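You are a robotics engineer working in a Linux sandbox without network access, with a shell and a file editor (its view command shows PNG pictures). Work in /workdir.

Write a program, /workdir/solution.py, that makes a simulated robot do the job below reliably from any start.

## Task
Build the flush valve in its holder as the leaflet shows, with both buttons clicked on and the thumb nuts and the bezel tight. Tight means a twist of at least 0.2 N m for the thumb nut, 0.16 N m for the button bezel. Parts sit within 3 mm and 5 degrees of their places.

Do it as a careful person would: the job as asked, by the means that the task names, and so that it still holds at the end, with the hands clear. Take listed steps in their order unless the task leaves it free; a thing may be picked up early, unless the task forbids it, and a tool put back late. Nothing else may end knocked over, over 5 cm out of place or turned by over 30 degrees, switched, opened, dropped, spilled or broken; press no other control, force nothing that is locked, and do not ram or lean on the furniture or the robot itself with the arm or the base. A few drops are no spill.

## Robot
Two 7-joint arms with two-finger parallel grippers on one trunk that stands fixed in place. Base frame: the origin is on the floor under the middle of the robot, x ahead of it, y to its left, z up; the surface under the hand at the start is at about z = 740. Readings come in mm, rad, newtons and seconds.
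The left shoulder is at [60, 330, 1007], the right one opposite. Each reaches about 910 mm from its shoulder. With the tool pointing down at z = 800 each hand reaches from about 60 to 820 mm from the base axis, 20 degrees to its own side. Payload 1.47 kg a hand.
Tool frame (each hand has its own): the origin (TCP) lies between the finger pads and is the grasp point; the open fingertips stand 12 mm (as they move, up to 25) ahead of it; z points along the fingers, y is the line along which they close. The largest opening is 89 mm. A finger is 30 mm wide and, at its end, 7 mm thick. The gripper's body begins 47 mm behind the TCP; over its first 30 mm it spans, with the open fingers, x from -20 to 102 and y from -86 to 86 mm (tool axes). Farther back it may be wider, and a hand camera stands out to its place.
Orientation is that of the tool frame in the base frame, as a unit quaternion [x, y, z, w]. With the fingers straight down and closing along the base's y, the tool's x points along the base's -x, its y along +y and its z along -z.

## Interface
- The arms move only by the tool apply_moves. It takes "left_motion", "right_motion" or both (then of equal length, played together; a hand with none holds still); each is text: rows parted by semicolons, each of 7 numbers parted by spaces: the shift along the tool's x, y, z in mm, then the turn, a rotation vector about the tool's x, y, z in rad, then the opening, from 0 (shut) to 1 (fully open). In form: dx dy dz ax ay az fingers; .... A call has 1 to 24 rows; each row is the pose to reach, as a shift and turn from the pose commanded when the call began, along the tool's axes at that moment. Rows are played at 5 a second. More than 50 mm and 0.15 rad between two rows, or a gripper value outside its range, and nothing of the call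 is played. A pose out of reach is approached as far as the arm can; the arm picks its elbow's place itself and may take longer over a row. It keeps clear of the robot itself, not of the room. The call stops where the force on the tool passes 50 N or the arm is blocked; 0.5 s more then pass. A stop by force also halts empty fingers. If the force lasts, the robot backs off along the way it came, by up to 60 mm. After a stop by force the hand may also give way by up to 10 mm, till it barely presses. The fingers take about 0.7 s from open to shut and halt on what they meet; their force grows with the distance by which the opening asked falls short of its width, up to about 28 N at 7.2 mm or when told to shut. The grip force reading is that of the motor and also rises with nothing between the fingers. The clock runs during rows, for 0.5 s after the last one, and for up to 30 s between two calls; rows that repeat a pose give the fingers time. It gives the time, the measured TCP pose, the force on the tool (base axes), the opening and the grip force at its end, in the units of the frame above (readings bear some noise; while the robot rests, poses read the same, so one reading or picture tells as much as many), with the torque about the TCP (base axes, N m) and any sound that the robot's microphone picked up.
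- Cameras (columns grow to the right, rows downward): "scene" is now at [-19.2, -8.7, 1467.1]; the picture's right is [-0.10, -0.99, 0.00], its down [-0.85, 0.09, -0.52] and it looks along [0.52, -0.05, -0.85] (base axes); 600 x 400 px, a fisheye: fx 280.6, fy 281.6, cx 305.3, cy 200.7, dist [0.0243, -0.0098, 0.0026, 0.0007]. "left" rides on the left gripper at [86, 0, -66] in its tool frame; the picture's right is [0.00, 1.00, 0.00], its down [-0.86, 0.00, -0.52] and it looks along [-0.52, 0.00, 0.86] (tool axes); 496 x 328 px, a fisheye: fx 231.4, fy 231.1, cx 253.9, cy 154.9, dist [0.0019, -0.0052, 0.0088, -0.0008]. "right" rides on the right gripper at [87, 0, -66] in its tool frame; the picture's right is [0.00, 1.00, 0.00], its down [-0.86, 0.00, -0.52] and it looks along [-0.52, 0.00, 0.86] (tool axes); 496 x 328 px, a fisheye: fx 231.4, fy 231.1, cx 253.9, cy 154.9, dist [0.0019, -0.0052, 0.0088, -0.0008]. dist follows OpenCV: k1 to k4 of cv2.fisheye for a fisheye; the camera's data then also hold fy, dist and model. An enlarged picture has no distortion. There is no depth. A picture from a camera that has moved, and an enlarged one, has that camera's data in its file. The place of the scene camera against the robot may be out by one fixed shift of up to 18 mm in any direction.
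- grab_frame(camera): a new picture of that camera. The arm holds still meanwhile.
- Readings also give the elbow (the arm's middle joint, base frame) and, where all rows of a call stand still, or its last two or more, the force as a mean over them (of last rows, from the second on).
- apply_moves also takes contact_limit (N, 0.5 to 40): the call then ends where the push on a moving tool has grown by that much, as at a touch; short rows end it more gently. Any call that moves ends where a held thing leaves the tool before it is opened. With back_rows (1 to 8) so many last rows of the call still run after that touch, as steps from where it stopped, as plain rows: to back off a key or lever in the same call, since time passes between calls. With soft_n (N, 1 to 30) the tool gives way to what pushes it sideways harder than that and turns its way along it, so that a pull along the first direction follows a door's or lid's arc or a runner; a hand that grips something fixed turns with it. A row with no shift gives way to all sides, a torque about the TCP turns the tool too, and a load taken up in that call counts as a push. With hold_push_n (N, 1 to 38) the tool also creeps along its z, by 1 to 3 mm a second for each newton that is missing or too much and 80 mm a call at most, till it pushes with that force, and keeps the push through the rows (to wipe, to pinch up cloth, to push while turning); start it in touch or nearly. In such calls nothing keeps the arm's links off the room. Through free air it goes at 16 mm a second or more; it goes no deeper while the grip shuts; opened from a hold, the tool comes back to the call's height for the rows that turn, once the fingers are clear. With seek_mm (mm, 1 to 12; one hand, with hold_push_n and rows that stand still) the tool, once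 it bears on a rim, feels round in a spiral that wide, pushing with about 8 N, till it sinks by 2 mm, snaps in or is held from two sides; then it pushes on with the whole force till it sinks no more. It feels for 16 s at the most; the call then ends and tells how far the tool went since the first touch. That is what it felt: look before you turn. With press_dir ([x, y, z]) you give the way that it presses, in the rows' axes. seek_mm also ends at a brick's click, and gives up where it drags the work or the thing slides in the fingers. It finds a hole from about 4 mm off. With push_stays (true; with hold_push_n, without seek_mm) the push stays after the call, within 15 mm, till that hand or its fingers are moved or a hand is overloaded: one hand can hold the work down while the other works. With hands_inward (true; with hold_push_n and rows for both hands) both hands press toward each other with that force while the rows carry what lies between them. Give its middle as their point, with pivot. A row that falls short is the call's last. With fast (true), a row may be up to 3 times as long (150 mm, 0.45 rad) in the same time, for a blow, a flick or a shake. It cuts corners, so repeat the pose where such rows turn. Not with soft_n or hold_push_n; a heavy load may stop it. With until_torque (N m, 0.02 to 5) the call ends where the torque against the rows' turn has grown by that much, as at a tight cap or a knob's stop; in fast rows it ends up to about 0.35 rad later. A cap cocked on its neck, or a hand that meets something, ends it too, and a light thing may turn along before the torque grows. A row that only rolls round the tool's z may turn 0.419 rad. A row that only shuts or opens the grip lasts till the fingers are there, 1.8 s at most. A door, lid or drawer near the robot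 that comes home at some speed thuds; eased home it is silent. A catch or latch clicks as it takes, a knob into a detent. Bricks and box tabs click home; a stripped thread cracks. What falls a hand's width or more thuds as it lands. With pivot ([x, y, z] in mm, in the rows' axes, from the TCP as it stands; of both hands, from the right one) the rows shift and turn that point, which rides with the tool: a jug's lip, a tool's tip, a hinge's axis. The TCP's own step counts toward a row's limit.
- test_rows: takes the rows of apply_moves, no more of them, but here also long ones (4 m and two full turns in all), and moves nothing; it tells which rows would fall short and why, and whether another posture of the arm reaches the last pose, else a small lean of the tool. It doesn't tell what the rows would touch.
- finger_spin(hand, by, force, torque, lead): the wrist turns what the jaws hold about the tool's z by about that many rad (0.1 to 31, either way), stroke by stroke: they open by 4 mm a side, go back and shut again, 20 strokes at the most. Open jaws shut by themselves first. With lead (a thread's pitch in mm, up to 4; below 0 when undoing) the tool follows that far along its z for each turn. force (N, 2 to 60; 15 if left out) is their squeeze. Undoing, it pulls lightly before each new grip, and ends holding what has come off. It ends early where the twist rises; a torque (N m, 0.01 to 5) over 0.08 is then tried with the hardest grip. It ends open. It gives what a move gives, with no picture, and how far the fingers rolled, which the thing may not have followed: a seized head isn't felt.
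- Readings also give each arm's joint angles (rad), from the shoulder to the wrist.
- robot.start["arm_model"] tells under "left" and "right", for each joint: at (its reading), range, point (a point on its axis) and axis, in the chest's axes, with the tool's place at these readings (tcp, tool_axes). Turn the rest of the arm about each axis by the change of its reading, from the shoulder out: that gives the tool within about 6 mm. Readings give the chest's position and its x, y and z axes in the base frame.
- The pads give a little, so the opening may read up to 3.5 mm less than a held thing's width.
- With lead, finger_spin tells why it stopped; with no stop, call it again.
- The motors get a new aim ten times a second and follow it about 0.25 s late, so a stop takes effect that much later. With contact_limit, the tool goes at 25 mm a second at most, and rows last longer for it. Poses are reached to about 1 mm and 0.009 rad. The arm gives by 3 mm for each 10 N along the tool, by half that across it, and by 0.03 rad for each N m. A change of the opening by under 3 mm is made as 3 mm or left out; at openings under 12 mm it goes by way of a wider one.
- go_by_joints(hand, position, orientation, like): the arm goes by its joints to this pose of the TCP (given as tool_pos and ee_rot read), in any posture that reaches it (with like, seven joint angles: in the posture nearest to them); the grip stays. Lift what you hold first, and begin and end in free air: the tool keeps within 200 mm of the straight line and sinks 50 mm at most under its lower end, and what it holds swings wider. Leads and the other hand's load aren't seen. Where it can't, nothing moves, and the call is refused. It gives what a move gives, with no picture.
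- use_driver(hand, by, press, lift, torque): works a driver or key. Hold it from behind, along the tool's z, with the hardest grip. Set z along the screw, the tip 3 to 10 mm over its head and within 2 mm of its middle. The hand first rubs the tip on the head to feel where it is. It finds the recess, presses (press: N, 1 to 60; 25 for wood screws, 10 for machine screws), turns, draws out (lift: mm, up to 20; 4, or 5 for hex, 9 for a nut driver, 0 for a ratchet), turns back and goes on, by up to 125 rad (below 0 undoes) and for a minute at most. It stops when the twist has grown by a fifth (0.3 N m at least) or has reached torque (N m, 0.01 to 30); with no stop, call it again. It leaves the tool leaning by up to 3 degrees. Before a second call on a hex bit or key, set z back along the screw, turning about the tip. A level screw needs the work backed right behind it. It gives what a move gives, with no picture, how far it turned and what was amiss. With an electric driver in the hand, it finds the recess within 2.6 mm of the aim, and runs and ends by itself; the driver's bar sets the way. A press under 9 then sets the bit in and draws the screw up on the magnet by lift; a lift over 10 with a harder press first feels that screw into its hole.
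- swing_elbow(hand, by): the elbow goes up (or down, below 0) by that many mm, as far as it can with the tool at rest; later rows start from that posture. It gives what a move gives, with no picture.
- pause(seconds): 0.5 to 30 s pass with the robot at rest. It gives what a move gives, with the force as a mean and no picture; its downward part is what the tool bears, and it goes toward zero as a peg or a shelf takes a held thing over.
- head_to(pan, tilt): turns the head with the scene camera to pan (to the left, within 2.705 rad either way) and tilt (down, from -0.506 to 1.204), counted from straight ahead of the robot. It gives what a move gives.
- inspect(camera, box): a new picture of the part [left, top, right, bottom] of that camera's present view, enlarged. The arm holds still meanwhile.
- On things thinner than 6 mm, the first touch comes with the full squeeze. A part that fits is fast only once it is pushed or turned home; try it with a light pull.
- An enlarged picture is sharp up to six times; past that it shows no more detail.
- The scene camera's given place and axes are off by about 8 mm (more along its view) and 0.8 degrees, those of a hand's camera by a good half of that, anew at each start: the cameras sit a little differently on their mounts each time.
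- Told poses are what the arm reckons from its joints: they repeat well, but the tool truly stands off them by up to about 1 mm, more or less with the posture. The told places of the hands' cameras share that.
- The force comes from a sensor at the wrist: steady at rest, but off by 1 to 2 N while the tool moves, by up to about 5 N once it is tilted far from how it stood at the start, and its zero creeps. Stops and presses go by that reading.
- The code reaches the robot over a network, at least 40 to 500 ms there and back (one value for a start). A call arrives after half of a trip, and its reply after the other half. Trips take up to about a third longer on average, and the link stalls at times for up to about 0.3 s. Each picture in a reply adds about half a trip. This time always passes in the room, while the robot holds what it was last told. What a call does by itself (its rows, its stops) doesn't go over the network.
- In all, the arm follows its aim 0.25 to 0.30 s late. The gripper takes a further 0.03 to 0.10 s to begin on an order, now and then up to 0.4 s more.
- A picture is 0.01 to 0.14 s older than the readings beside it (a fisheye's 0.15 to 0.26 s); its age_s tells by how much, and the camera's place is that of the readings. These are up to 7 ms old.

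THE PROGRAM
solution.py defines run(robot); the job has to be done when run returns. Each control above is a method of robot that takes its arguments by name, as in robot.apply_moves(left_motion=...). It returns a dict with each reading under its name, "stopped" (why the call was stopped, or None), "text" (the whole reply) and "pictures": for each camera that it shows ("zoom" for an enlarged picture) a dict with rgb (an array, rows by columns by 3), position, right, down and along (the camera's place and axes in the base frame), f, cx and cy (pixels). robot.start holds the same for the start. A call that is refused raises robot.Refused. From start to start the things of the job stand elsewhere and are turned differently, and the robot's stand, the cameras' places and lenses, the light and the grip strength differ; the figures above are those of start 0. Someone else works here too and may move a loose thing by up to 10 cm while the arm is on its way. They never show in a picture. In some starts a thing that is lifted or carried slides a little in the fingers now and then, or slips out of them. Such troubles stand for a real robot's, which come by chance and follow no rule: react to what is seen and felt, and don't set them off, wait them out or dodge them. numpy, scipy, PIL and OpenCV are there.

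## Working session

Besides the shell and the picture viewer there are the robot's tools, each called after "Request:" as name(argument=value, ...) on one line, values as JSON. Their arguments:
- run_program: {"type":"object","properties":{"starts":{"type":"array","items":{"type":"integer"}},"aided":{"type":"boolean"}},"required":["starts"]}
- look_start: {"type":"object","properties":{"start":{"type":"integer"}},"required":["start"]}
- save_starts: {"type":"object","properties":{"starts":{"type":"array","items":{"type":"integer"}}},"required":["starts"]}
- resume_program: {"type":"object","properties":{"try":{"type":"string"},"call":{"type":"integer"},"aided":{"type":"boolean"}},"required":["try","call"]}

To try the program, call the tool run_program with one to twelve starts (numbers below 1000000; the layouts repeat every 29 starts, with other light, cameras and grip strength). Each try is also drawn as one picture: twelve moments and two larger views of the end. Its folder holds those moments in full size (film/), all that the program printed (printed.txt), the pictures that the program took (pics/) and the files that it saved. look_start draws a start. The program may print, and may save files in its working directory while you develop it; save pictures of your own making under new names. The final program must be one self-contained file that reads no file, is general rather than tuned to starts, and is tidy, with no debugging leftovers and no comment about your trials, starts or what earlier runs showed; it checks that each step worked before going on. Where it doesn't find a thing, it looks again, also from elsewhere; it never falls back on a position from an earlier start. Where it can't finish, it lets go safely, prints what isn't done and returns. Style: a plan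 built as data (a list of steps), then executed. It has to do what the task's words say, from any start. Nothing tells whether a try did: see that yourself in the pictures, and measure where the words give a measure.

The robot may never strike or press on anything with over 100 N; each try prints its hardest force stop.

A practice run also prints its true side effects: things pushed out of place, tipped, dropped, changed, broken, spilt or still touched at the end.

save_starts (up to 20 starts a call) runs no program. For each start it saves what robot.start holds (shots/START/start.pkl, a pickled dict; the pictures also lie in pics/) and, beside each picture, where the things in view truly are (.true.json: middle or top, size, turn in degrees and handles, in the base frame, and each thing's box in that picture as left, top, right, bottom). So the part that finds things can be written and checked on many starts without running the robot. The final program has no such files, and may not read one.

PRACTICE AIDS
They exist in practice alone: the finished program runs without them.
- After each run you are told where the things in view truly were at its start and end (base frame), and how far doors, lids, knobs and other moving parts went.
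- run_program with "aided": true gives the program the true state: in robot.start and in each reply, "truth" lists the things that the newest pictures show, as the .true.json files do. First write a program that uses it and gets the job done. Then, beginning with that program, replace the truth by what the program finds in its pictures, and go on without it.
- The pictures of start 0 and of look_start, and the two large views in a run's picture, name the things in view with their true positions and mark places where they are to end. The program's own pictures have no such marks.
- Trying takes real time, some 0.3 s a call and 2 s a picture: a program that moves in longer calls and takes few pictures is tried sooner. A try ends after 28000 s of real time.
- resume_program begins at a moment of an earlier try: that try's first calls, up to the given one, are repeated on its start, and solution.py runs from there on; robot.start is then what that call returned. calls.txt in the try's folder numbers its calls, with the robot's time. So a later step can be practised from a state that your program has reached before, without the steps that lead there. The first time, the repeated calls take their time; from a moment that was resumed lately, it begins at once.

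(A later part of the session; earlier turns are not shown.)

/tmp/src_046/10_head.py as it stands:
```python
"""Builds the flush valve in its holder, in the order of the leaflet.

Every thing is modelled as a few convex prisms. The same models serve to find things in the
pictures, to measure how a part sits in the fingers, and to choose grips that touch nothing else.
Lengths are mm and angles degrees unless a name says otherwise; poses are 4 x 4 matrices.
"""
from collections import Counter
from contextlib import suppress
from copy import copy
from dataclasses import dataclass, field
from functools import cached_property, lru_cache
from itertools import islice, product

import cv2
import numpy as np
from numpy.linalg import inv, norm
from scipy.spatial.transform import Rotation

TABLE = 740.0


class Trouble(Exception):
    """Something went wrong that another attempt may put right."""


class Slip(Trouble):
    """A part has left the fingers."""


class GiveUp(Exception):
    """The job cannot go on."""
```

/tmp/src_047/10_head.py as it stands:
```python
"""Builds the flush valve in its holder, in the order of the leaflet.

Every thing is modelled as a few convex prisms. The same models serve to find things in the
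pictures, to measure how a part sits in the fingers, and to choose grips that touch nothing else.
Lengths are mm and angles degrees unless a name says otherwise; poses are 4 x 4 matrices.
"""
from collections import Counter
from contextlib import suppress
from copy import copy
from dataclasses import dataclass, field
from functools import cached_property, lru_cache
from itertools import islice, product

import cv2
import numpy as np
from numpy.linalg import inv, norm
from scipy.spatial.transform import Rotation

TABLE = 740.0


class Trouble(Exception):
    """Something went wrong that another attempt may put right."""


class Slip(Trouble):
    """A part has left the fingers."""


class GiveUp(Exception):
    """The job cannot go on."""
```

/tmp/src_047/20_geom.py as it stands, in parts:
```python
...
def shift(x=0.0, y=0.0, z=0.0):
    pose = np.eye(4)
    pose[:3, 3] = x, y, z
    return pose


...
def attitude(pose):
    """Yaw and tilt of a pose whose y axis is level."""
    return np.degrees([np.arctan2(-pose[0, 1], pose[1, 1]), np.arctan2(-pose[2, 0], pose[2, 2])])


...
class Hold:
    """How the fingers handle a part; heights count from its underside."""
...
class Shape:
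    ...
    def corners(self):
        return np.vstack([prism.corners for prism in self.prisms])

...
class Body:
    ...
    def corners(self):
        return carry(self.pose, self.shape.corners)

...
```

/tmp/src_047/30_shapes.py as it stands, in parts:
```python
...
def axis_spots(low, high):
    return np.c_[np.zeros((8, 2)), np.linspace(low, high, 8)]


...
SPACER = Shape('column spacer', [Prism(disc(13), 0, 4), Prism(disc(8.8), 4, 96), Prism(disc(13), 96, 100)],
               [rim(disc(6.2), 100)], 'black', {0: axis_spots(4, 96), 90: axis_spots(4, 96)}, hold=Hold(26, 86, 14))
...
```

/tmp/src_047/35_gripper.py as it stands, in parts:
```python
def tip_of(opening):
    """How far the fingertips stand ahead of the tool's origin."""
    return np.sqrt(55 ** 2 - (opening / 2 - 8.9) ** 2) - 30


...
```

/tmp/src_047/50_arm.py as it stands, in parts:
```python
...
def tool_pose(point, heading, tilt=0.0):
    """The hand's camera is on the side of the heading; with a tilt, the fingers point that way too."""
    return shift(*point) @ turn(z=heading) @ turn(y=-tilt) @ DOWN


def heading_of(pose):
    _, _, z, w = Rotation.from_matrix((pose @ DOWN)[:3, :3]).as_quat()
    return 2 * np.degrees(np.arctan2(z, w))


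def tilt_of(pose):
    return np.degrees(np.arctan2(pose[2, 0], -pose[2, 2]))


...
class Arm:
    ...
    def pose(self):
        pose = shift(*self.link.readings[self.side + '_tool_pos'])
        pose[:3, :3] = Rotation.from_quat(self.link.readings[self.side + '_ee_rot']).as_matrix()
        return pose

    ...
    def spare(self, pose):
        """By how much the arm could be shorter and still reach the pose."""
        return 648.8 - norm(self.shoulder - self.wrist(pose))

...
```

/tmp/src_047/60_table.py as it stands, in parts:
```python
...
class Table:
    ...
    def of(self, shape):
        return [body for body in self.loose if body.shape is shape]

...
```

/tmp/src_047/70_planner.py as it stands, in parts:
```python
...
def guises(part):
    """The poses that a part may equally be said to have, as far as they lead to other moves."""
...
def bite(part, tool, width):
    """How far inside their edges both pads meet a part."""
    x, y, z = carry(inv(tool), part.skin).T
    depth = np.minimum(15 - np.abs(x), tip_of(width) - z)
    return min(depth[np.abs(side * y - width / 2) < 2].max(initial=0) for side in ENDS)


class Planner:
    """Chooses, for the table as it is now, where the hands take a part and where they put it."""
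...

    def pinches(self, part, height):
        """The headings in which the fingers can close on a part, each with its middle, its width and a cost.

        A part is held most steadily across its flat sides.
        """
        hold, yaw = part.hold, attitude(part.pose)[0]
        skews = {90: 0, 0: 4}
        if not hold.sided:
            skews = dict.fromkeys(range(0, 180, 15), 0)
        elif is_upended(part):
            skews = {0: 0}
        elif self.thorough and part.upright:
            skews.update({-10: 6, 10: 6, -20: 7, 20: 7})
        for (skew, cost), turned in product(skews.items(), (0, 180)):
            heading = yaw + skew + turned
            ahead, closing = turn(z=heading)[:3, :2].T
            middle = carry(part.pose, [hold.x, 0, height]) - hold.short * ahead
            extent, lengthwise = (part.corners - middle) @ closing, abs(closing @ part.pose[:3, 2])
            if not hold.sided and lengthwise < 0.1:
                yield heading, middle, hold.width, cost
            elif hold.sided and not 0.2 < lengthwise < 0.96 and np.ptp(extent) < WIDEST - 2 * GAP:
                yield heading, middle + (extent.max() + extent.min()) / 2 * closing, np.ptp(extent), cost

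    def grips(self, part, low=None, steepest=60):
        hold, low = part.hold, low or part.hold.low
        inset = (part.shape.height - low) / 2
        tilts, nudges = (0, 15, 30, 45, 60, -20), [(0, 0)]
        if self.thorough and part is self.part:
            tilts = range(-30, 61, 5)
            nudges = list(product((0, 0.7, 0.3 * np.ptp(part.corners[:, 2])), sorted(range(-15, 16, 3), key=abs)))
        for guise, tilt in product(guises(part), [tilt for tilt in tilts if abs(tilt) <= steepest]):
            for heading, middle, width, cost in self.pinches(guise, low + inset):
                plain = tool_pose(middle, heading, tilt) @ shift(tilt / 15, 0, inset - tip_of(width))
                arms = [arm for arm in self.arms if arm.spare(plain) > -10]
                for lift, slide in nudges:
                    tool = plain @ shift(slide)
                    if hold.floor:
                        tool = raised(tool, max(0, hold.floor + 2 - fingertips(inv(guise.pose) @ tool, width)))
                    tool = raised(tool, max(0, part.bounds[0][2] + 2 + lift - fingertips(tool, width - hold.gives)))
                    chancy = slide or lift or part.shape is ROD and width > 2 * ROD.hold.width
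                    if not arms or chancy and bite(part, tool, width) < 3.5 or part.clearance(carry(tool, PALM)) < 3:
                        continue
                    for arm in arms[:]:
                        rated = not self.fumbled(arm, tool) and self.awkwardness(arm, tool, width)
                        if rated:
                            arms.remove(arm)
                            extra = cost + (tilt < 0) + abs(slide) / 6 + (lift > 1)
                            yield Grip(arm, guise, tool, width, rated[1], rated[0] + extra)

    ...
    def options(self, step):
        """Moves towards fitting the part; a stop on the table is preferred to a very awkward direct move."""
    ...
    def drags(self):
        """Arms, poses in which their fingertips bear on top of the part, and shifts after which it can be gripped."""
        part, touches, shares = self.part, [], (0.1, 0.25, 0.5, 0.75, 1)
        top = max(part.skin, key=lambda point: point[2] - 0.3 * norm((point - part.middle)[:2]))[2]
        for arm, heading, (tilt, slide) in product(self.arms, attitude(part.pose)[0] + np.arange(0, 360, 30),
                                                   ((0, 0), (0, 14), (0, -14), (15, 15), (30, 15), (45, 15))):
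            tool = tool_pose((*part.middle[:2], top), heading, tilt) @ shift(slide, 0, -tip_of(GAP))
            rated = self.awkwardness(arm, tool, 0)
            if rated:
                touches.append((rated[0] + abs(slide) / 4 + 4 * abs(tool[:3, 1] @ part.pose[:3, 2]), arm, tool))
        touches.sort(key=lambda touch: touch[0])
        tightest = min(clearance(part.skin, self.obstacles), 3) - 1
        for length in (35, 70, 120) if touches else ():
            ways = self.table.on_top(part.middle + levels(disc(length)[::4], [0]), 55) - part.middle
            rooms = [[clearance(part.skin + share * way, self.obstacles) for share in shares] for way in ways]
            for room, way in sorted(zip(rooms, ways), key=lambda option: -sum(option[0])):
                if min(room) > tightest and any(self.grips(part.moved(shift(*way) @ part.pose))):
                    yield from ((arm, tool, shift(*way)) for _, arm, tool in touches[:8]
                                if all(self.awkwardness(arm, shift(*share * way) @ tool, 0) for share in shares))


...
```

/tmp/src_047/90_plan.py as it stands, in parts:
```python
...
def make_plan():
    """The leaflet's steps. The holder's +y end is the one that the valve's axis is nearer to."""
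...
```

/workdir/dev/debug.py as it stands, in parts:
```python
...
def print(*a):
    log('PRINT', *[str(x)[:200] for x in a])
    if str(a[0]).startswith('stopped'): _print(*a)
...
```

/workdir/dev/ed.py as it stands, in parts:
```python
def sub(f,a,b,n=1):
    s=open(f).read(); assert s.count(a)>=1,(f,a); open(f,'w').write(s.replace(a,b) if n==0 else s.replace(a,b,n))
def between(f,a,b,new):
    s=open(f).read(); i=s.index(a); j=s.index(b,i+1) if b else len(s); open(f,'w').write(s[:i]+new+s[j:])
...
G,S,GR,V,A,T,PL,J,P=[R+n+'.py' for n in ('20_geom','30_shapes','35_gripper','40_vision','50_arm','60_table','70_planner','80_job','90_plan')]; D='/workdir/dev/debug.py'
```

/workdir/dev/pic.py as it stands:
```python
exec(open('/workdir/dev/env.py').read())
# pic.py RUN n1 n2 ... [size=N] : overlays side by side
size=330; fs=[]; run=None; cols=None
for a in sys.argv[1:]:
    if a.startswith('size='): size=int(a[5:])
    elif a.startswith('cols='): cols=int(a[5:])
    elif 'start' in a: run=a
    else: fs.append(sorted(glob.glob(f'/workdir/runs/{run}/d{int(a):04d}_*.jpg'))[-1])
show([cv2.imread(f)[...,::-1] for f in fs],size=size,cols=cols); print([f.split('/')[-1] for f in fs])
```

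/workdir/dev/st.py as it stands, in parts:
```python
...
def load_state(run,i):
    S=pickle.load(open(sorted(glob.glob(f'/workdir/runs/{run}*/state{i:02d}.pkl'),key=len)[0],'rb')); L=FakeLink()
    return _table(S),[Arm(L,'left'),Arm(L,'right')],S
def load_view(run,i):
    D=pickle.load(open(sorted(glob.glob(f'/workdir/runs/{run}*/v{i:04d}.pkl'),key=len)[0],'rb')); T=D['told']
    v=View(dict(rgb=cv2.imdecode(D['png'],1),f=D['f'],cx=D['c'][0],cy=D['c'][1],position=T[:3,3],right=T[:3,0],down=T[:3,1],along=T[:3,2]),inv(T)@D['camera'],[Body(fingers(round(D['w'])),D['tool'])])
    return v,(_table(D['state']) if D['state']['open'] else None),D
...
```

```bash
cd /workdir && ls runs/048_start35/ | grep -E "d0(29|30|31|32|33)" ; sed -n '/^ *31[3-9] /p;/^ *32[0-3] /p' runs/048_start35/moves.txt | cut -c1-260; cat dev/src/30_shapes.py dev/src/35_gripper.py
```

```text
d0295_survey.jpg
d0299_refresh.jpg
d0303_refresh.jpg
d0308_examine.jpg
d0308_refresh.jpg
d0313_refresh.jpg
d0327_refresh.jpg
 315 l n1 aim [667.1  20.7 905.5] h3 t0.2 got [667.8  20.9 905.1] h3 t0.2 F[0.0, -0.2, 0.0] w88.8/88.7 [ 0.5  0.8 -0.   1.   0.   1.3  0.5]
 316 l n17 aim [ 300.  400. 1100.] h16 t0.0 got [ 300.5  401.4 1099. ] h16 t0.1 F[0.2, -0.3, -0.1] w88.8/88.7 [ 0.2 -0.8 -0.3  2.3 -0.2  1.6  0.3]
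 318 r n18 aim [667.3  20.7 874.7] h-24 t0.0 got [668.1  20.6 876.9] h-24 t-0.2 F[0.2, -0.1, 0.8] w7.6/7.0 [ 0.5  1.   0.2  0.8 -0.1  1.4  1. ]
 320 r n23 aim [667.3  20.7 819.7] h-24 t0.0 got [667.2  20.9 820.2] h-24 t-0.0 F[-0.1, 0.0, 0.0] w7.6/7.0 {'contact_limit': 3}[ 0.4  1.   0.2  0.9 -0.1  1.2  1. ]
 321 r n6 aim [667.2  20.9 870.2] h-24 t-0.0 got [667.   20.7 870.4] h-24 t0.0 F[0.0, 0.0, -0.1] w7.6/7.0 [ 0.5  1.   0.2  0.8 -0.1  1.3  1. ]
 323 r n2 aim [659.2  16.2 945.4] h-24 t0.0 got [658.9  16.6 945.1] h-24 t0.0 F[-0.1, 0.3, -0.2] w7.6/7.0 [ 0.5  0.9  0.2  0.7 -0.1  1.5  1. ]


# ---------------------------------------------------------------- the things

def ring_spots(radius, z):
    return rim(disc(radius), z, most=12)[0]


def axis_spots(low, high):
    return np.c_[np.zeros((8, 2)), np.linspace(low, high, 8)]


def ring_rests(outer, bore, height):
    return {0: ring_spots((outer + bore) / 2, height),
            90: levels(arc(outer, 0, 0, 156, 204, 4), np.linspace(3, height - 3, 3))}


def ring(name, colour, outer, bore, height, low):
    return Shape(name, [Prism(disc(outer), 0, height)], [rim(disc(bore), z) for z in (0.7, height - 0.7)], colour,
                 ring_rests(outer, bore, height), hold=Hold(2 * outer, low, 2 * bore + 2),
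                 fallen_hold=Hold(0, 1, sided=True), leans={30: 1})


def button(name, flat, dots):
    """The origin is the socket, x points away from the flat side."""
    half = np.degrees(np.arccos((12 - flat) / 21))
    outline = arc(21, -12, 0, -half, half, 25)
    face = 0.7 * outline + 0.3 * outline.mean(0)
    marks = [rim(outline, 19.5), rim(disc(5.2), 0), *(rim(disc(2.4, 0, y), 24) for y in dots)]
    rests = {0: rim(face, 24, most=12)[0], 90: levels([[-flat, y] for y in (-15, -5, 5, 15)], (5, 10, 15)),
             180: rim(face, 0, most=12)[0], -90: levels(arc(21, -12, 0, -24, 24, 4), (5, 10, 15))}
    telltale = Shape('groove, socket and dots', [Prism(box(-flat - 0.1, -flat, -18, 18), 19.2, 19.8)], marks)
    patches = {'blue': levels(np.vstack([disc(1, 0, y) for y in dots]), [24.1]), 'hole': levels(disc(1.5), [-0.1])}
    return Shape(name, [Prism(outline, 0, 24)], marks, 'chrome', rests, 360,
                 Hold(np.ptp(outline[:, 1]), 12, x=max(-flat + 1, -10), sided=True), telltale=telltale, patches=patches)


VALVE_Y, COLUMN_Y, ROD_Y, SLOT_Y = 5.0, 67.0, 12.0, 24.0
ENDS = (1, -1)

BLOCK = Shape('holder',
              [Prism(slab(56, 105, 6), 0, 27.7)]
              + [Prism(disc(5, x, y), 28.5, 37) for end in ENDS
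                 for x, y in ((39.8, 55 * end), (-39.8, 55 * end), (0, 88.8 * end))],
              [rim(disc(3.5, 44 * side, 93 * end), 28.6) for side in ENDS for end in ENDS], 'wood')
SEAT = Shape('valve seat', [Prism(disc(27.6, 0, VALVE_Y), 36, 41.3), Prism(disc(5.1, 0, VALVE_Y), 42, 87.7)],
             [rim(disc(22.1, 0, VALVE_Y), 41)])
BASE = Shape('valve base',
             [Prism(slab(34, 83, 14), 28, 35.6), *SEAT.prisms]
             + [Prism(disc(radius, 0, COLUMN_Y * end), low, high) for end in ENDS
                for radius, low, high in ((4.85, 36, 146), (4.0, 146, 160))], SEAT.marks)
HOLDER = Shape('holder', BLOCK.prisms + BASE.prisms, BLOCK.marks + BASE.marks, 'wood',
               {0: rim(slab(49, 99, 12), 28, most=20)[0]}, 180)
RACK = Shape('rod rack', [Prism(slab(16, 45, 4), 0, 18)], [], 'wood', {0: rim(slab(11, 39, 4), 18, most=12)[0]}, 180)

SEAL = Shape('valve seal', [Prism(disc(28.4), 0, 4), Prism(disc(9.7), 4, 16)],
             [rim(disc(5.6), z) for z in (0.7, 15.3)], 'red',
             {0: ring_spots(21, 4), 145: ring_spots(18, 0), 180: ring_spots(18, 0)},
             hold=Hold(20, 6, 13, floor=4), fallen_hold=Hold(0, -12, sided=True, gives=29), leans={62: 1, 67: 36})
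TUBE = Shape('overflow tube', [Prism(disc(26), 0.6, 6), Prism(disc(14), 6, 98)], [rim(disc(10.55), 97.3)],
             'white', {0: np.vstack([ring_spots(20, 6), ring_spots(12, 97)[::2]]), 97.4: axis_spots(10, 90)},
             hold=Hold(28, 78), leans={15: 1})
LARGE_FLOAT = ring('large float', 'blue', 26.7, 14.8, 26, 13)
SMALL_FLOAT = ring('small float', 'green', 22.7, 14.8, 22, 8)
COLLAR = ring('float collar', 'yellow', 18.85, 14.75, 15, 3)
NUT = ring('thumb nut', 'blue', 12.7, 4.45, 15, 3)
SPACER = Shape('column spacer', [Prism(disc(13), 0, 4), Prism(disc(8.8), 4, 96), Prism(disc(13), 96, 100)],
               [rim(disc(6.2), 100)], 'black', {0: axis_spots(4, 96), 90: axis_spots(4, 96)}, hold=Hold(26, 86, 14))
BRIDGE = Shape('valve bridge', [Prism(slab(82, 25, 16), 0, 9), Prism(disc(23.9, VALVE_Y), 9, 31)],
               [rim(disc(radius, x), z) for end in ENDS for radius, x, z in
                ((5.6, COLUMN_Y * end, 0.6), (5.6, COLUMN_Y * end, 8.4), (4.35, VALVE_Y + ROD_Y * end, 30.4))],
               'white', {tilt: rim(slab(76, 17, 12), z, most=16)[0] for tilt, z in ((0, 9), (180, 0))}, 360,
               Hold(48, 13, floor=9, x=VALVE_Y), Hold(0, -22, short=66, sided=True), leans={70: 1, -70: 1})
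ROD = Shape('push rod', [Prism(disc(4), 1, 37), Prism(disc(3), 0, 38)], [], 'orange',
            {0: axis_spots(19, 37), 90: axis_spots(3, 35)}, hold=Hold(8, 24), fallen_hold=Hold(0, 24, sided=True))
LARGE_BUTTON = button('large flush button', 13.7, (4, -4))
SMALL_BUTTON = button('small flush button', 7.7, (0,))
BEZEL_MOUTHS = [rim(disc(22.6), 32.4), rim(disc(25.6), 0.1), rim(disc(24.55), 0.9)]
BEZEL = Shape('button bezel', [Prism(disc(28), 0, 12), Prism(disc(28.2), 12, 33)], BEZEL_MOUTHS, 'chrome',
              {**ring_rests(28, 22.6, 33), 180: ring_spots(26.5, 0)},
              hold=Hold(56.5, 17, 47), fallen_hold=Hold(0, 6, sided=True), leans={30: 1},
              telltale=Shape('mouths', [Prism(disc(1), 16, 17)], BEZEL_MOUTHS))

# Things of one family may be taken for each other. The plainest to recognise come first.
FAMILIES = ((BRIDGE,), (SEAL,), (COLLAR,), (SMALL_FLOAT,), (LARGE_FLOAT, NUT), (RACK,), (ROD,), (TUBE,), (SPACER,),
            (BEZEL, LARGE_BUTTON, SMALL_BUTTON))
TWINS = {LARGE_BUTTON: SMALL_BUTTON, SMALL_BUTTON: LARGE_BUTTON}

def tip_of(opening):
    """How far the fingertips stand ahead of the tool's origin."""
    return np.sqrt(55 ** 2 - (opening / 2 - 8.9) ** 2) - 30


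def fingertips(tool, opening):
    """The height of the fingertips' lowest corner."""
    return carry(tool, [[x, 0, tip_of(opening)] for x in (-15, 15)])[:, 2].min()


@lru_cache(maxsize=None)
def fingers(opening):
    """Both fingers with their links, in the tool's frame."""
    tip, pad = tip_of(opening), opening / 2
    elbow_y, elbow_z = 53.4 + 0.35 * opening, tip - 71 - 0.12 * opening
    prisms = []
    for side in ENDS:
        prisms += [Prism(box(-15, 15, side * pad, side * (pad + 7)), tip - 10, tip),
                   Prism(box(-15, 15, side * pad, side * (pad + 14)), tip - 40, tip - 10),
                   Prism(box(-14, 14, side * (pad + 2), side * (pad + 22)), tip - 55, tip - 38)]
        for share in (0.33, 0.67, 1.0):
            y, z = pad + 17 + share * (elbow_y - pad - 17), tip - 38 + share * (elbow_z + 46 - tip)
            prisms.append(Prism(box(-9, 9, side * (y - 20), side * y), z - 22, z))
    return Shape('fingers', prisms)


WRIST = Shape('wrist',
              [Prism(box(-20, 20, -50, 50), -75, -47), Prism(box(-28, 28, -50, 50), -110, -75),
               Prism(box(-37, 37, -52, 52), -185, -110), Prism(disc(48)[::4], -290, -185),
               Prism(box(-55, -28, -15, 15), -123, -87), Prism(box(74, 108, -13, 13), -101, -66),
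               Prism(box(55, 80, -6, 6), -115, -84), Prism(box(28, 55, -6, 6), -135, -102)])
PALM = WRIST.skin[WRIST.skin[:, 2] > -90]


@lru_cache(maxsize=None)
def hand_skin(opening):
    """Points on the whole hand, thinned out where they are far from the fingertips."""
    points = np.vstack([fingers(opening).skin, WRIST.skin])
    cell = np.where(points[:, 2:] < -140, 14, np.where(points[:, 2:] < -25, 6, 1))
    return points[np.unique(np.c_[points // cell, cell], axis=0, return_index=True)[1]]
```

```bash
cd /workdir && cat dev/src/50_arm.py
```

```text
# ---------------------------------------------------------------- the arms

WIDEST = 88.7
SPARE = 6.0
DOWN = turn(x=180)
AT_EASE = (0.1, -0.8, -0.2, 2.3, -0.1, 1.6, 0.2)  # joint angles (rad) with the elbow up and the wrist bent down


def tool_pose(point, heading, tilt=0.0):
    """The hand's camera is on the side of the heading; with a tilt, the fingers point that way too."""
    return shift(*point) @ turn(z=heading) @ turn(y=-tilt) @ DOWN


def heading_of(pose):
    _, _, z, w = Rotation.from_matrix((pose @ DOWN)[:3, :3]).as_quat()
    return 2 * np.degrees(np.arctan2(z, w))


def tilt_of(pose):
    return np.degrees(np.arctan2(pose[2, 0], -pose[2, 2]))


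class Link:
    """Calls the robot, and keeps its newest readings and what it has heard."""

    def __init__(self, robot):
        self.robot, self.readings, self.sounds = robot, robot.start, []

    def call(self, control, **arguments):
        try:
            reply = getattr(self.robot, control)(**arguments)
        except self.robot.Refused as refusal:
            raise Trouble(f'{control} was refused: {refusal}') from refusal
        if 'left_tool_pos' in reply:
            self.readings = reply
        self.sounds += [line for line in reply['text'].splitlines() if line.startswith('heard')]
        return reply


class Arm:
    def __init__(self, link, side):
        self.link, self.side, self.sign = link, side, 1 if side == 'left' else -1
        self.shoulder = np.array([60.0, 330.0 * self.sign, 1007.0])
        self.lens, self.model = link.readings['pictures'][side], link.readings['arm_model'][side]
        self.mount = inv(self.pose) @ camera_pose(self.lens)
        self.camera_error = np.eye(4)
        self.aim = self.pose  # the pose that the motors were told last
        self.asked = WIDEST
        self.load = None    # the part in the fingers, as a body in the tool's frame
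        self.gripped = 0.0  # its width between them
        home = np.array([300.0, 400.0 * self.sign, 1100.0])
        self.home = tool_pose(home, self.bearing(home))

    @property
    def pose(self):
        pose = shift(*self.link.readings[self.side + '_tool_pos'])
        pose[:3, :3] = Rotation.from_quat(self.link.readings[self.side + '_ee_rot']).as_matrix()
        return pose

    @property
    def opening(self):
        return self.link.readings[self.side + '_grip_width']

    @property
    def downward(self):
        """The way down, in the tool's axes."""
        return (-self.pose[2, :3]).tolist()

    @property
    def held(self):
        return self.load.moved(self.pose @ self.load.pose)

    @property
    def joints(self):
        return np.array(self.link.readings[self.side + '_joint angles'])

    @property
    def strain(self):
        """How far (rad) the shoulder or the wrist is from its easiest posture."""
        return np.abs(self.joints - AT_EASE)[[0, 2, 4, 5]].max()

    @property
    def contorted(self):
        """Whether the shoulder or the wrist has turned over, which leaves it little range."""
        return self.strain > 1.6

    def reckon(self, joints):
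        """The tool's pose at these joint angles."""
        model, pose = self.model, shift(*self.link.readings['chest position'])
        for point, axis, change in zip(model['point'], np.array(model['axis']), np.degrees(joints - model['at'])):
            pose = pose @ shift(*point) @ turn(*change * axis) @ inv(shift(*point))
        tool = shift(*model['tcp'])
        tool[:3, :3] = np.transpose(model['tool_axes'])
        return pose @ tool

    def bearing(self, point):
        return np.degrees(np.arctan2(point[1] - self.shoulder[1], point[0] - self.shoulder[0]))

    def winding(self, pose):
        """How far the wrist is turned from its middle."""
        return wrap(heading_of(pose) - self.bearing(pose[:3, 3]))

    def wrist(self, pose):
        """Where the forearm ends, a little beside the tool's axis."""
        axis = pose[:3, 2]
        top = pose[:3, 3] - 246.8 * axis
        way = self.shoulder - top
        return top + 76 * unit(way - (way @ axis) * axis)

    def spare(self, pose):
        """By how much the arm could be shorter and still reach the pose."""
        return 648.8 - norm(self.shoulder - self.wrist(pose))

    def drawn_in(self, pose):
        """The pose, brought as much nearer to the shoulder as it takes to reach it."""
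        inward = shift(*3 * unit(self.shoulder[:2] - pose[:2, 3]))
        for _ in range(60):
            if self.spare(pose) > SPARE:
                break
            pose = inward @ pose
        return pose

    def skin(self, pose, opening):
        """Points on the hand and on the underside of the forearm."""
        wrist = self.wrist(pose)
        along = unit(self.shoulder - wrist)
        beside = unit(np.cross(along, [0, 0, 1]))
        forearm = [wrist + np.arange(-24, 250, 12)[:, None] * along + side * beside - [0, 0, under]
                   for side, under in ((-48, 28), (-24, 42), (0, 45), (24, 42), (48, 28))]
        return np.vstack([carry(pose, hand_skin(round(opening))), *forearm])

    def way(self, goals, step=40.0, turn_step=7.0, start=None):
        """Poses at short steps from here through the goals; the wrist turns by way of its middle."""
        def spelled(pose, heading):
            return np.r_[pose[:3, 3], heading, untwist(turn(z=-heading) @ pose @ DOWN)[3:5]]

        start = self.pose if start is None else start
        joint = self.sign * np.degrees(self.joints[6])
        joint *= abs(wrap(heading_of(start) - heading_of(self.pose))) < 1
        last = spelled(start, self.bearing(start[:3, 3]) + joint + wrap(self.winding(start) - joint))
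        poses = []
        for goal in goals:
            change = wrap(heading_of(goal) - last[3])
            heading = last[3] + change if abs(change) < 10 else self.bearing(goal[:3, 3]) + self.winding(goal)
            aim = spelled(goal, heading)
            count = int(max(norm(aim[:3] - last[:3]) / step, norm(aim[3:] - last[3:]) / turn_step)) + 1
            for x, y, z, heading, roll, pitch in np.linspace(last, aim, count + 1)[1:]:
                poses.append(shift(x, y, z) @ turn(z=heading) @ turn(roll, pitch) @ DOWN)
            last = aim
        return poses

    def rows(self, poses):
        back, rows, last = inv(self.aim), [], np.zeros(3)
        for pose in poses:
            step = untwist(back @ pose)
            last = min((step[3:], step[3:] - 360 * unit(step[3:])), key=lambda turned: norm(turned - last))
            rows.append(' '.join(f'{value:.4f}' for value in (*step[:3], *np.radians(last), self.asked / WIDEST)))
        return {self.side + '_motion': '; '.join(rows)}

    def fault(self, goals):
        """What the robot has against the way through the goals, if anything."""
        poses = self.way(goals, step=300, turn_step=45)
        verdict = self.link.call('test_rows', **self.rows(poses))['text'] if len(poses) <= 24 else 'would fall short'
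        return verdict if 'fall short' in verdict else ''

    def play(self, poses, **options):
        """Goes through the poses; returns False if something stopped it."""
        for first in range(0, len(poses), 22):
            batch = poses[first:first + 22]
            reply = self.link.call('apply_moves', **self.rows(batch), **options)
            # The joints stick a little, so after a short free move the reading corrects the aim only in part.
            miss = untwist(inv(batch[-1]) @ self.pose)
            short = norm(batch[-1][:3, 3] - self.aim[:3, 3]) < 45 and norm(miss) < 1.6
            self.aim = batch[-1] @ twist(0.35 * miss) if short else self.pose
            if self.load and self.opening < self.gripped - 4.5:
                name, self.load = self.load.shape.name, None
                raise Slip(f'the {name} has slipped out of the fingers')
            if reply['stopped']:
                return False
            if norm(miss[:3]) > 25 and 'hold_push_n' not in options:
                raise Trouble(f'the {self.side} arm fell short of a pose')
        return True

    def go(self, *goals, step=40.0):
        for _ in range(2):
            if not self.play(self.way(goals, step)):
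                raise Trouble(f'the {self.side} arm was stopped on its way')
            goals = goals[-1:]
            miss = untwist(inv(self.pose) @ goals[0])
            if norm(miss[:3]) < 6 and norm(miss[3:]) < 2.5:
                return
        raise Trouble(f'the {self.side} arm fell short of a pose')

    def untangle(self):
        for joints in np.linspace(self.joints, AT_EASE, 5 if self.contorted else 3)[1:]:
            pose = self.reckon(joints)
            self.link.call('go_by_joints', hand=self.side, position=pose[:3, 3].tolist(), like=joints.tolist(),
                           orientation=Rotation.from_matrix(pose[:3, :3]).as_quat().tolist())
            self.aim = self.pose

    def feel(self, goal, force=6.0, step=2.5):
        """Goes slowly to the goal; returns False if it touched something first."""
        return self.play(self.way([goal], step), contact_limit=force)

    def press(self, force, rows=12, **options):
        self.play([self.aim] * rows, hold_push_n=force, **options)

    def seek(self, force):
        """Feels round for the way down."""
        self.press(force, rows=3, seek_mm=3, press_dir=self.downward)

    def swivel(self, point, angle):
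        """Turns what the fingertips rest on about the upright through a point."""
        goal = shift(*point) @ turn(z=angle) @ inv(shift(*point)) @ self.aim
        self.play([self.aim] * 4 + self.way([goal] * 3, turn_step=1.5, start=self.aim), hold_push_n=5)

    def shove(self, force):
        """Pushes along the fingers until nothing gives any more."""
        for _ in range(5):
            before = self.pose[2, 3]
            self.press(force, soft_n=2)
            if before - self.pose[2, 3] < 0.7:
                break
        self.ease()

    def ease(self):
        """Takes the push off the tool, so that it doesn't spring on when the fingers open."""
        self.press(1, rows=16, soft_n=2)

    def spin(self, lead, torque):
        """Screws what is between the fingers down by up to two turns; True if it stood the torque."""
        reply = self.link.call('finger_spin', hand=self.side, by=12.6, lead=lead, torque=torque)
        self.aim, self.asked = self.pose, self.opening
        return 'torque asked' in (reply['stopped'] or '')

    def jaws(self, opening):
        self.asked = float(np.clip(opening, 0, WIDEST))
        self.play([self.aim])

    def let_go(self, opening):
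        self.load = None
        self.jaws(opening)

    def view(self, point, radius):
        """An enlarged picture of what lies about a point."""
        self.link.call('pause', seconds=0.5)
        seen = carry(inv(self.pose @ self.mount), point)
        focal, centre = self.lens['f'], np.array([self.lens['cx'], self.lens['cy']])
        pixel = centre + focal * np.arctan2(norm(seen[:2]), seen[2]) * unit(seen[:2])
        size, half = np.array(self.lens['rgb'].shape[1::-1]), focal * np.arctan(radius / norm(seen))
        first, last = np.clip(pixel - half, 0, size), np.clip(pixel + half, 0, size)
        if (last - first < 20).any():
            raise Trouble(f'the {self.side} camera does not see the place')
        picture = self.link.call('inspect', camera=self.side, box=np.r_[first, last].tolist())['pictures']['zoom']
        return View(picture, self.camera_error, [Body(fingers(round(self.opening)), self.pose)])
```

```bash
cd /workdir && python dev/pic.py 048_start35 299 303 308 313 size=600 cols=2
```

```text
['d0299_refresh.jpg', 'd0303_refresh.jpg', 'd0308_refresh.jpg', 'd0313_refresh.jpg']
```

View /tmp/t.png

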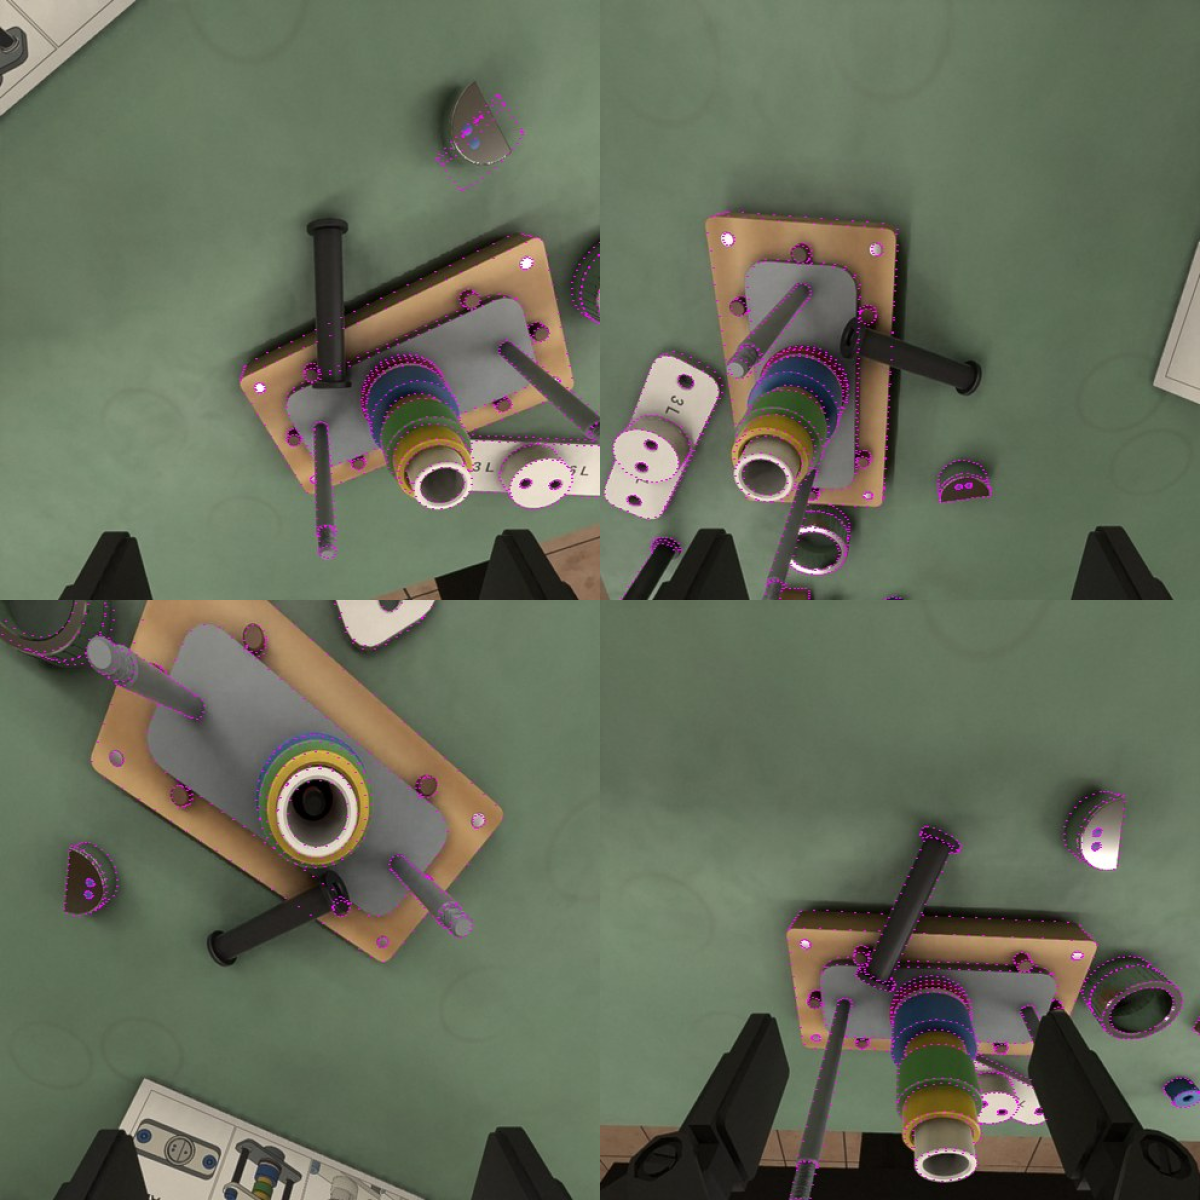

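```bash
cd /workdir && sed -n '/^class Hold/,$p' dev/src/20_geom.py; cat dev/st.py | head -60; cat dev/plan_diff.sh
```

```text
class Hold:
    """How the fingers handle a part; heights count from its underside."""
    width: float
    low: float             # how far down they reach to grip it
    straddle: float = 0.0  # their opening for pushing it down
    floor: float = 0.0     # the top of a flange beneath them
    x: float = 0.0         # where its grip lies along its own x axis
    short: float = 0.0     # how far short of that the hand stays
    sided: bool = False    # whether it can only be gripped along its axes
    gives: float = 0.0     # by how much it squashes between them


@dataclass(eq=False)
class Shape:
    """Prisms, and further outlines that show on them (marks).

    `rests` gives, for each tilt in which the thing can rest, points that then show its colour.
    `period` is the turn after which it looks the same again, or zero if it is round.
    Once it has fallen over, it is held by `fallen_hold`.
    `leans` gives the tilts from which it rights itself, each with the height at which to let it go.
    `telltale` outlines and coloured `patches` show which way round it is.
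    """
    name: str
    prisms: list
    marks: list = field(default_factory=list)
    colour: str = ''
    rests: dict = field(default_factory=dict)
    period: float = 0.0
    hold: Hold = None
    fallen_hold: Hold = None
    leans: dict = field(default_factory=lambda: {0: 1})
    telltale: 'Shape' = None
    patches: dict = field(default_factory=dict)

    @cached_property
    def corners(self):
        return np.vstack([prism.corners for prism in self.prisms])

    @cached_property
    def skin(self):
        return np.vstack([prism.skin(7) for prism in self.prisms])

    @cached_property
    def height(self):
        return self.corners[:, 2].max()

    @cached_property
    def size(self):
        return np.ptp(self.corners, axis=0).max()

    @property
    def reversible(self):
        """Whether both its ends are alike."""
        return max(self.rests) == 90

    def rest_near(self, tilt):
        return min(self.rests, key=lambda rest: abs(wrap(rest - tilt)))

    def centred(self, yaw, tilt):
        return turn(z=yaw) @ turn(y=tilt) @ shift(z=-self.height / 2)

    def resting(self, yaw, tilt):
        """The pose in which it rests on the plane z = 0, its middle over the origin."""
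        pose = self.centred(yaw, tilt)
        return raised(pose, -carry(pose, self.corners)[:, 2].min())

    def tipped(self, lean):
        """The pose in which it leans on the edge of its underside."""
        edge = shift(np.sign(lean) * self.prisms[0].polygon[:, 0].max())
        return edge @ turn(y=lean) @ inv(edge)


class Body:
    """A shape at a pose."""

    def __init__(self, shape, pose):
        self.shape, self.pose, self.rating = shape, pose, 0.0

    @property
    def origin(self):
        return self.pose[:3, 3]

    @cached_property
    def corners(self):
        return carry(self.pose, self.shape.corners)

    @cached_property
    def skin(self):
        return carry(self.pose, self.shape.skin)

    @property
    def middle(self):
        return carry(self.pose, [0, 0, self.shape.height / 2])

    @property
    def upright(self):
        return self.pose[2, 2] > 0.7

    @property
    def hold(self):
        return self.shape.hold if self.upright else self.shape.fallen_hold or self.shape.hold

    @property
    def spots(self):
        """Points that show its colour."""
        return carry(self.pose, self.shape.rests[self.shape.rest_near(attitude(self.pose)[1])])

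    @cached_property
    def bounds(self):
        return self.corners.min(0), self.corners.max(0)

    @cached_property
    def ball(self):
        centre = sum(self.bounds) / 2
        return centre, norm(self.corners - centre, axis=1).max()

    def moved(self, pose):
        return Body(self.shape, pose)

    def reversed(self):
        return self.moved(self.pose @ shift(z=self.shape.height) @ turn(x=180))

    def edges(self, eye, others=()):
        """The points of the body's edges that the eye sees, and the edges' directions there."""
        own_eye = carry(inv(self.pose), eye)
        lines = self.shape.marks + [line for prism in self.shape.prisms for line in prism.edges(own_eye)]
        points = carry(self.pose, np.vstack([line[0] for line in lines]))
        directions = np.vstack([line[1] for line in lines]) @ self.pose[:3, :3].T
        seen = ~self.hides(points + 1.2 * unit(eye - points), eye, -0.15)
        for other in others:
            seen[seen] = ~other.hides(points[seen], eye, -0.15)
        return points[seen], directions[seen]

    def hides(self, points, eye, grown=0.0):
        hidden = np.zeros(len(points), bool)
        centre, radius = self.ball
        near = norm(np.cross(unit(points - eye), centre - eye), axis=1) < radius + 1
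        if near.any():
            back = inv(self.pose)
            own_points, own_eye = carry(back, points[near]), carry(back, eye)
            hidden[near] = np.any([prism.hides(own_points, own_eye, grown) for prism in self.shape.prisms], 0)
        return hidden

    @cached_property
    def footprints(self):
        """For each prism, the walls of its outline from above, and its top."""
        result = []
        for prism in self.shape.prisms:
            corners = carry(self.pose, prism.corners)
            hull = cv2.convexHull(np.float32(corners[:, :2].round(2)))[:, 0].astype(float)
            result.append((*walls(hull), corners[:, 2].max()))
        return result

    def clearance(self, points, enough=30.0):
        """The least distance from the points to the body or the space beneath it."""
        low, high = self.bounds[0] - enough, self.bounds[1] + enough
        points = points[(points[:, :2] > low[:2]).all(1) & (points < high).all(1)]
        for normals, offsets, top in self.footprints if len(points) else ():
            beside = (points[:, :2] @ normals.T - offsets).max(1)
            enough = min(enough, np.maximum(beside, points[:, 2] - top).min())
        return enough


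def clearance(points, bodies, enough=30.0):
    """The least distance from the points to any of the bodies, up to `enough`."""
    points = points[points[:, 2] < max((body.bounds[1][2] for body in bodies), default=0) + enough]
    if not len(points):
        return enough
    low, high = points.min(0) - enough, points.max(0) + enough
    for body in bodies:
        if (body.bounds[1] > low).all() and (body.bounds[0][:2] < high[:2]).all():
            enough = body.clearance(points, enough)
    return enough
exec(open('/workdir/dev/env.py').read())
import pickle
_SHAPES = {v.name: v for v in list(globals().values()) if isinstance(v, Shape) and v is not HOLDER}
_src=open('/workdir/dev/debug.py').read(); exec(_src[_src.index('def _table(S):'):_src.index('_RESUME = None')])
class FakeLink:
    def __init__(s,n=0): s.readings=pickle.load(open(f'/workdir/shots/{n}/start.pkl','rb'))
def load_state(run,i):
    S=pickle.load(open(sorted(glob.glob(f'/workdir/runs/{run}*/state{i:02d}.pkl'),key=len)[0],'rb')); L=FakeLink()
    return _table(S),[Arm(L,'left'),Arm(L,'right')],S
def load_view(run,i):
    D=pickle.load(open(sorted(glob.glob(f'/workdir/runs/{run}*/v{i:04d}.pkl'),key=len)[0],'rb')); T=D['told']
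    v=View(dict(rgb=cv2.imdecode(D['png'],1),f=D['f'],cx=D['c'][0],cy=D['c'][1],position=T[:3,3],right=T[:3,0],down=T[:3,1],along=T[:3,2]),inv(T)@D['camera'],[Body(fingers(round(D['w'])),D['tool'])])
    return v,(_table(D['state']) if D['state']['open'] else None),D
import re
def cases(kind,name='',runs=('03','04','05')):
    out=[]
    for d in sorted(sum((glob.glob(f'/workdir/runs/{r}*/') for r in runs),[])):
        for l in (open(d+'log.txt') if glob.glob(d+'log.txt') else ()):
            if l[11:].strip().startswith(kind+' ') and name in l and glob.glob(d+'v%04d.pkl'%int(l[:4])): r=d.split('/')[-2]; out.append((r,int(l[:4]),l))
    return out
def truth_of(D,b):
    c=[t for t in D['truth'] if t['name']==b.shape.name]
    return min(c,key=lambda t:norm(np.array(t['centre'])-b.ball[0])) if c else None
import json
def overviews(run):
    """[(call, view, table state after)]"""
    d=glob.glob(f'/workdir/runs/{run}/')[0]; tiles=[]
    for f in sorted(glob.glob(d+'pics/*_zoom.json'),key=lambda f:int(f.split('/')[-1].split('_')[0])):
        j=json.load(open(f))
        if j['position'][2]>1350: tiles.append((f,j))
    calls=[int(l[:4]) for l in open(d+'log.txt') if l[11:].startswith('survey')]
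    out=[]
    for k,c in enumerate(calls):
        if len(tiles)<6*k+6: break
        vs=sorted(int(f[-8:-4]) for f in glob.glob(d+'v*.pkl')); n=min([v for v in vs if v>c] or [vs[-1]])
        D=pickle.load(open(d+'v%04d.pkl'%n,'rb'))
        v=View(mosaic([dict(j,rgb=cv2.imread(f[:-4]+'png')[...,::-1].copy()) for f,j in tiles[6*k:6*k+6]]),D['state']['head'])
        out.append((c,v,_table(D['state'])))
    return out
def true_body(t):
    s=_SHAPES[t['name']]
    return t
def exam_case(run,n):
    ns=[k for k in sorted(int(f[-8:-4]) for f in glob.glob(f'/workdir/runs/{run}/v*.pkl')) if k<=n][-3:]
    L=[load_view(run,k) for k in ns]; return [l[0] for l in L],L[-1][1],L[-1][2]
def held_case(r,n):
    v,tb,D=load_view(r,n)
    L=[a['load'] for a in D['state']['arms'] if a['load']][0]
    return v,tb,D,Body(_SHAPES[L[0]],D['tool']@L[1])
cd /workdir
timeout 550 python dev/t_plan.py 0 1 2 3 4 5 6 7 8 9 > /tmp/plan_new_a.txt 2>&1 &
timeout 550 python dev/t_plan.py 10 11 12 13 14 15 16 17 18 19 > /tmp/plan_new_b.txt 2>&1; wait
if grep -q Traceback /tmp/plan_new_?.txt; then tail -n 5 /tmp/plan_new_a.txt; exit; fi
diff <(cat /tmp/plan_old_[ab].txt | sed 's/ [0-9]*s$//') <(cat /tmp/plan_new_[ab].txt| sed 's/ [0-9]*s$//') | grep '^[<>]'; cat /tmp/plan_new_[ab].txt | awk '{print $NF}' | xargs
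```

```bash
cd /workdir && cat > /tmp/e.py <<'EOF'
exec(open('/workdir/dev/ed.py').read())
sub(G,"""    floor: float = 0.0     # the top of a flange beneath them
""","""    high: float = 0.0      # how far up they cover it, if not to its top
    floor: float = 0.0     # the top of a flange beneath them
""")
sub(G,"Once it has fallen over, it is held by `fallen_hold`.","Once it has fallen over, it is held by `fallen_hold`, or if need be across its shaft by one of `shaft_holds`.")
sub(G,"""    fallen_hold: Hold = None
""","""    fallen_hold: Hold = None
    shaft_holds: tuple = ()
""")
sub(S,"hold=Hold(28, 78), leans={15: 1})","hold=Hold(28, 78), shaft_holds=(Hold(28, 50, high=70),), leans={15: 1})")
sub(S,"""{0: axis_spots(4, 96), 90: axis_spots(4, 96)}, hold=Hold(26, 86, 14))""","""{0: axis_spots(4, 96), 90: axis_spots(4, 96)},
               hold=Hold(26, 86, 14), shaft_holds=(Hold(18, 44, high=56),))""")
sub('/workdir/dev/src/10_head.py',"dataclass, field","dataclass, field, replace")
sub(PL,"def pinches(self, part, height):","def pinches(self, part, hold, height):")
sub(PL,"hold, yaw = part.hold, attitude(part.pose)[0]\n","yaw = attitude(part.pose)[0]\n")
between(PL,"    def grips(self, part, low=None, steepest=60):","                arms = [arm for arm in self.arms if arm.spare(plain) > -10]","""    def grips(self, part, low=None, steepest=60):
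        holds, tilts, nudges = [replace(part.hold, low=low or part.hold.low)], (0, 15, 30, 45, 60, -20), [(0, 0)]
        if self.thorough and part is self.part:
            holds += () if part.upright else part.shape.shaft_holds
            tilts = range(-30, 61, 5)
            nudges = list(product((0, 0.7, 0.3 * np.ptp(part.corners[:, 2])), sorted(range(-15, 16, 3), key=abs)))
        for hold, guise, tilt in product(holds, guises(part), [tilt for tilt in tilts if abs(tilt) <= steepest]):
            inset = ((hold.high or part.shape.height) - hold.low) / 2
            for heading, middle, width, cost in self.pinches(guise, hold, hold.low + inset):
                plain = tool_pose(middle, heading, tilt) @ shift(tilt / 15, 0, inset - tip_of(width))
                if hold.high and abs(plain[:3, 2] @ part.pose[:3, 2]) > 0.55:
                    continue
""")
sub(PL,"point[2] - 0.3 * norm(","point[2] - norm(")
EOF
cat dev/ed.py; python /tmp/e.py; sed -n '/def grips/,/def moves/p' dev/src/70_planner.py; python dev/build.py
cat > /tmp/t1.py <<'EOF'
exec(open('/workdir/dev/st.py').read())
import time
v,tb,D=load_view('048_start35',313)
_,arms,_=load_state('048_start35',8)
sp=[b for b in tb.of(SPACER) if b.middle[0]>640][0]
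print(sp.middle,attitude(sp.pose))
plan=make_plan(); step=plan[8]
t=time.time()
P=Planner(arms,tb,sp,True)
g=list(P.grips(sp)); print(len(g),time.time()-t)
for x in sorted(g,key=lambda x:x.cost)[:6]: print(x.arm.side,x.tool[:3,3].round(),round(heading_of(x.tool)),round(tilt_of(x.tool)),x.width,x.opening,round(x.cost,1),bite(sp,x.tool,x.width))
for m in islice(P.options(step),4): print('move',m.grip.arm.side,m.grip.tool[:3,3].round(),round(tilt_of(m.grip.tool)),m.release[:3,3].round(),round(tilt_of(m.release)),attitude(m.goal),m.cost,time.time()-t)
for d in islice(P.drags(),2): print(d[1][:3,3],d[2][:3,3])
EOF
python /tmp/t1.py
```

```text
def sub(f,a,b,n=1):
    s=open(f).read(); assert s.count(a)>=1,(f,a); open(f,'w').write(s.replace(a,b) if n==0 else s.replace(a,b,n))
def between(f,a,b,new):
    s=open(f).read(); i=s.index(a); j=s.index(b,i+1) if b else len(s); open(f,'w').write(s[:i]+new+s[j:])
R='/workdir/dev/src/'
G,S,GR,V,A,T,PL,J,P=[R+n+'.py' for n in ('20_geom','30_shapes','35_gripper','40_vision','50_arm','60_table','70_planner','80_job','90_plan')]; D='/workdir/dev/debug.py'
    def grips(self, part, low=None, steepest=60):
        holds, tilts, nudges = [replace(part.hold, low=low or part.hold.low)], (0, 15, 30, 45, 60, -20), [(0, 0)]
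        if self.thorough and part is self.part:
            holds += () if part.upright else part.shape.shaft_holds
            tilts = range(-30, 61, 5)
            nudges = list(product((0, 0.7, 0.3 * np.ptp(part.corners[:, 2])), sorted(range(-15, 16, 3), key=abs)))
        for hold, guise, tilt in product(holds, guises(part), [tilt for tilt in tilts if abs(tilt) <= steepest]):
            inset = ((hold.high or part.shape.height) - hold.low) / 2
            for heading, middle, width, cost in self.pinches(guise, hold, hold.low + inset):
                plain = tool_pose(middle, heading, tilt) @ shift(tilt / 15, 0, inset - tip_of(width))
                if hold.high and abs(plain[:3, 2] @ part.pose[:3, 2]) > 0.55:
                    continue
                arms = [arm for arm in self.arms if arm.spare(plain) > -10]
                for lift, slide in nudges:
                    tool = plain @ shift(slide)
                    if hold.floor:
                        tool = raised(tool, max(0, hold.floor + 2 - fingertips(inv(guise.pose) @ tool, width)))
                    tool = raised(tool, max(0, part.bounds[0][2] + 2 + lift - fingertips(tool, width - hold.gives)))
                    chancy = slide or lift or part.shape is ROD and width > 2 * ROD.hold.width
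                    if not arms or chancy and bite(part, tool, width) < 3.5 or part.clearance(carry(tool, PALM)) < 3:
                        continue
                    for arm in arms[:]:
                        rated = not self.fumbled(arm, tool) and self.awkwardness(arm, tool, width)
                        if rated:
                            arms.remove(arm)
                            extra = cost + (tilt < 0) + abs(slide) / 6 + (lift > 1)
                            yield Grip(arm, guise, tool, width, rated[1], rated[0] + extra)

    def moves(self, grips, goal, step=None, stop=None):
2479 lines
[667.24  20.85 769.82] [155.8   68.52]
6 2.4698069095611572
left [674.  18. 790.] -24 5 18 32.0 5.5 6.42051832333766
left [673.  18. 790.] -24 10 18 32.0 5.6 6.2161963156748925
right [674.  18. 790.] -24 5 18 32.0 5.8 6.42051832333766
right [673.  18. 790.] -24 10 18 32.0 5.9 6.2161963156748925
left [675.  17. 789.] -24 0 18 25.0 6.1 6.619103064705087
right [675.  17. 789.] -24 0 18 25.0 7.5 6.619103064705087
move right [674.  18. 790.] 5 [410. 198. 775.] 26 [-30.  90.] 9.204000979115566 3.7265987396240234
move right [673.  18. 790.] 10 [411. 197. 775.] 31 [-30.  90.] 9.635607059689669 3.726881980895996
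move left [674.  18. 790.] 5 [410.  73. 775.] 26 [60. 90.] 8.437860216439141 4.54923152923584
move left [675.  17. 789.] 0 [409.  72. 775.] 21 [60. 90.] 8.64293202307611 4.549509525299072
[667.24  20.85 804.98] [ 17.5  -30.31   0.  ]
[667.24  20.85 804.98] [ 17.5  -30.31   0.  ]
```

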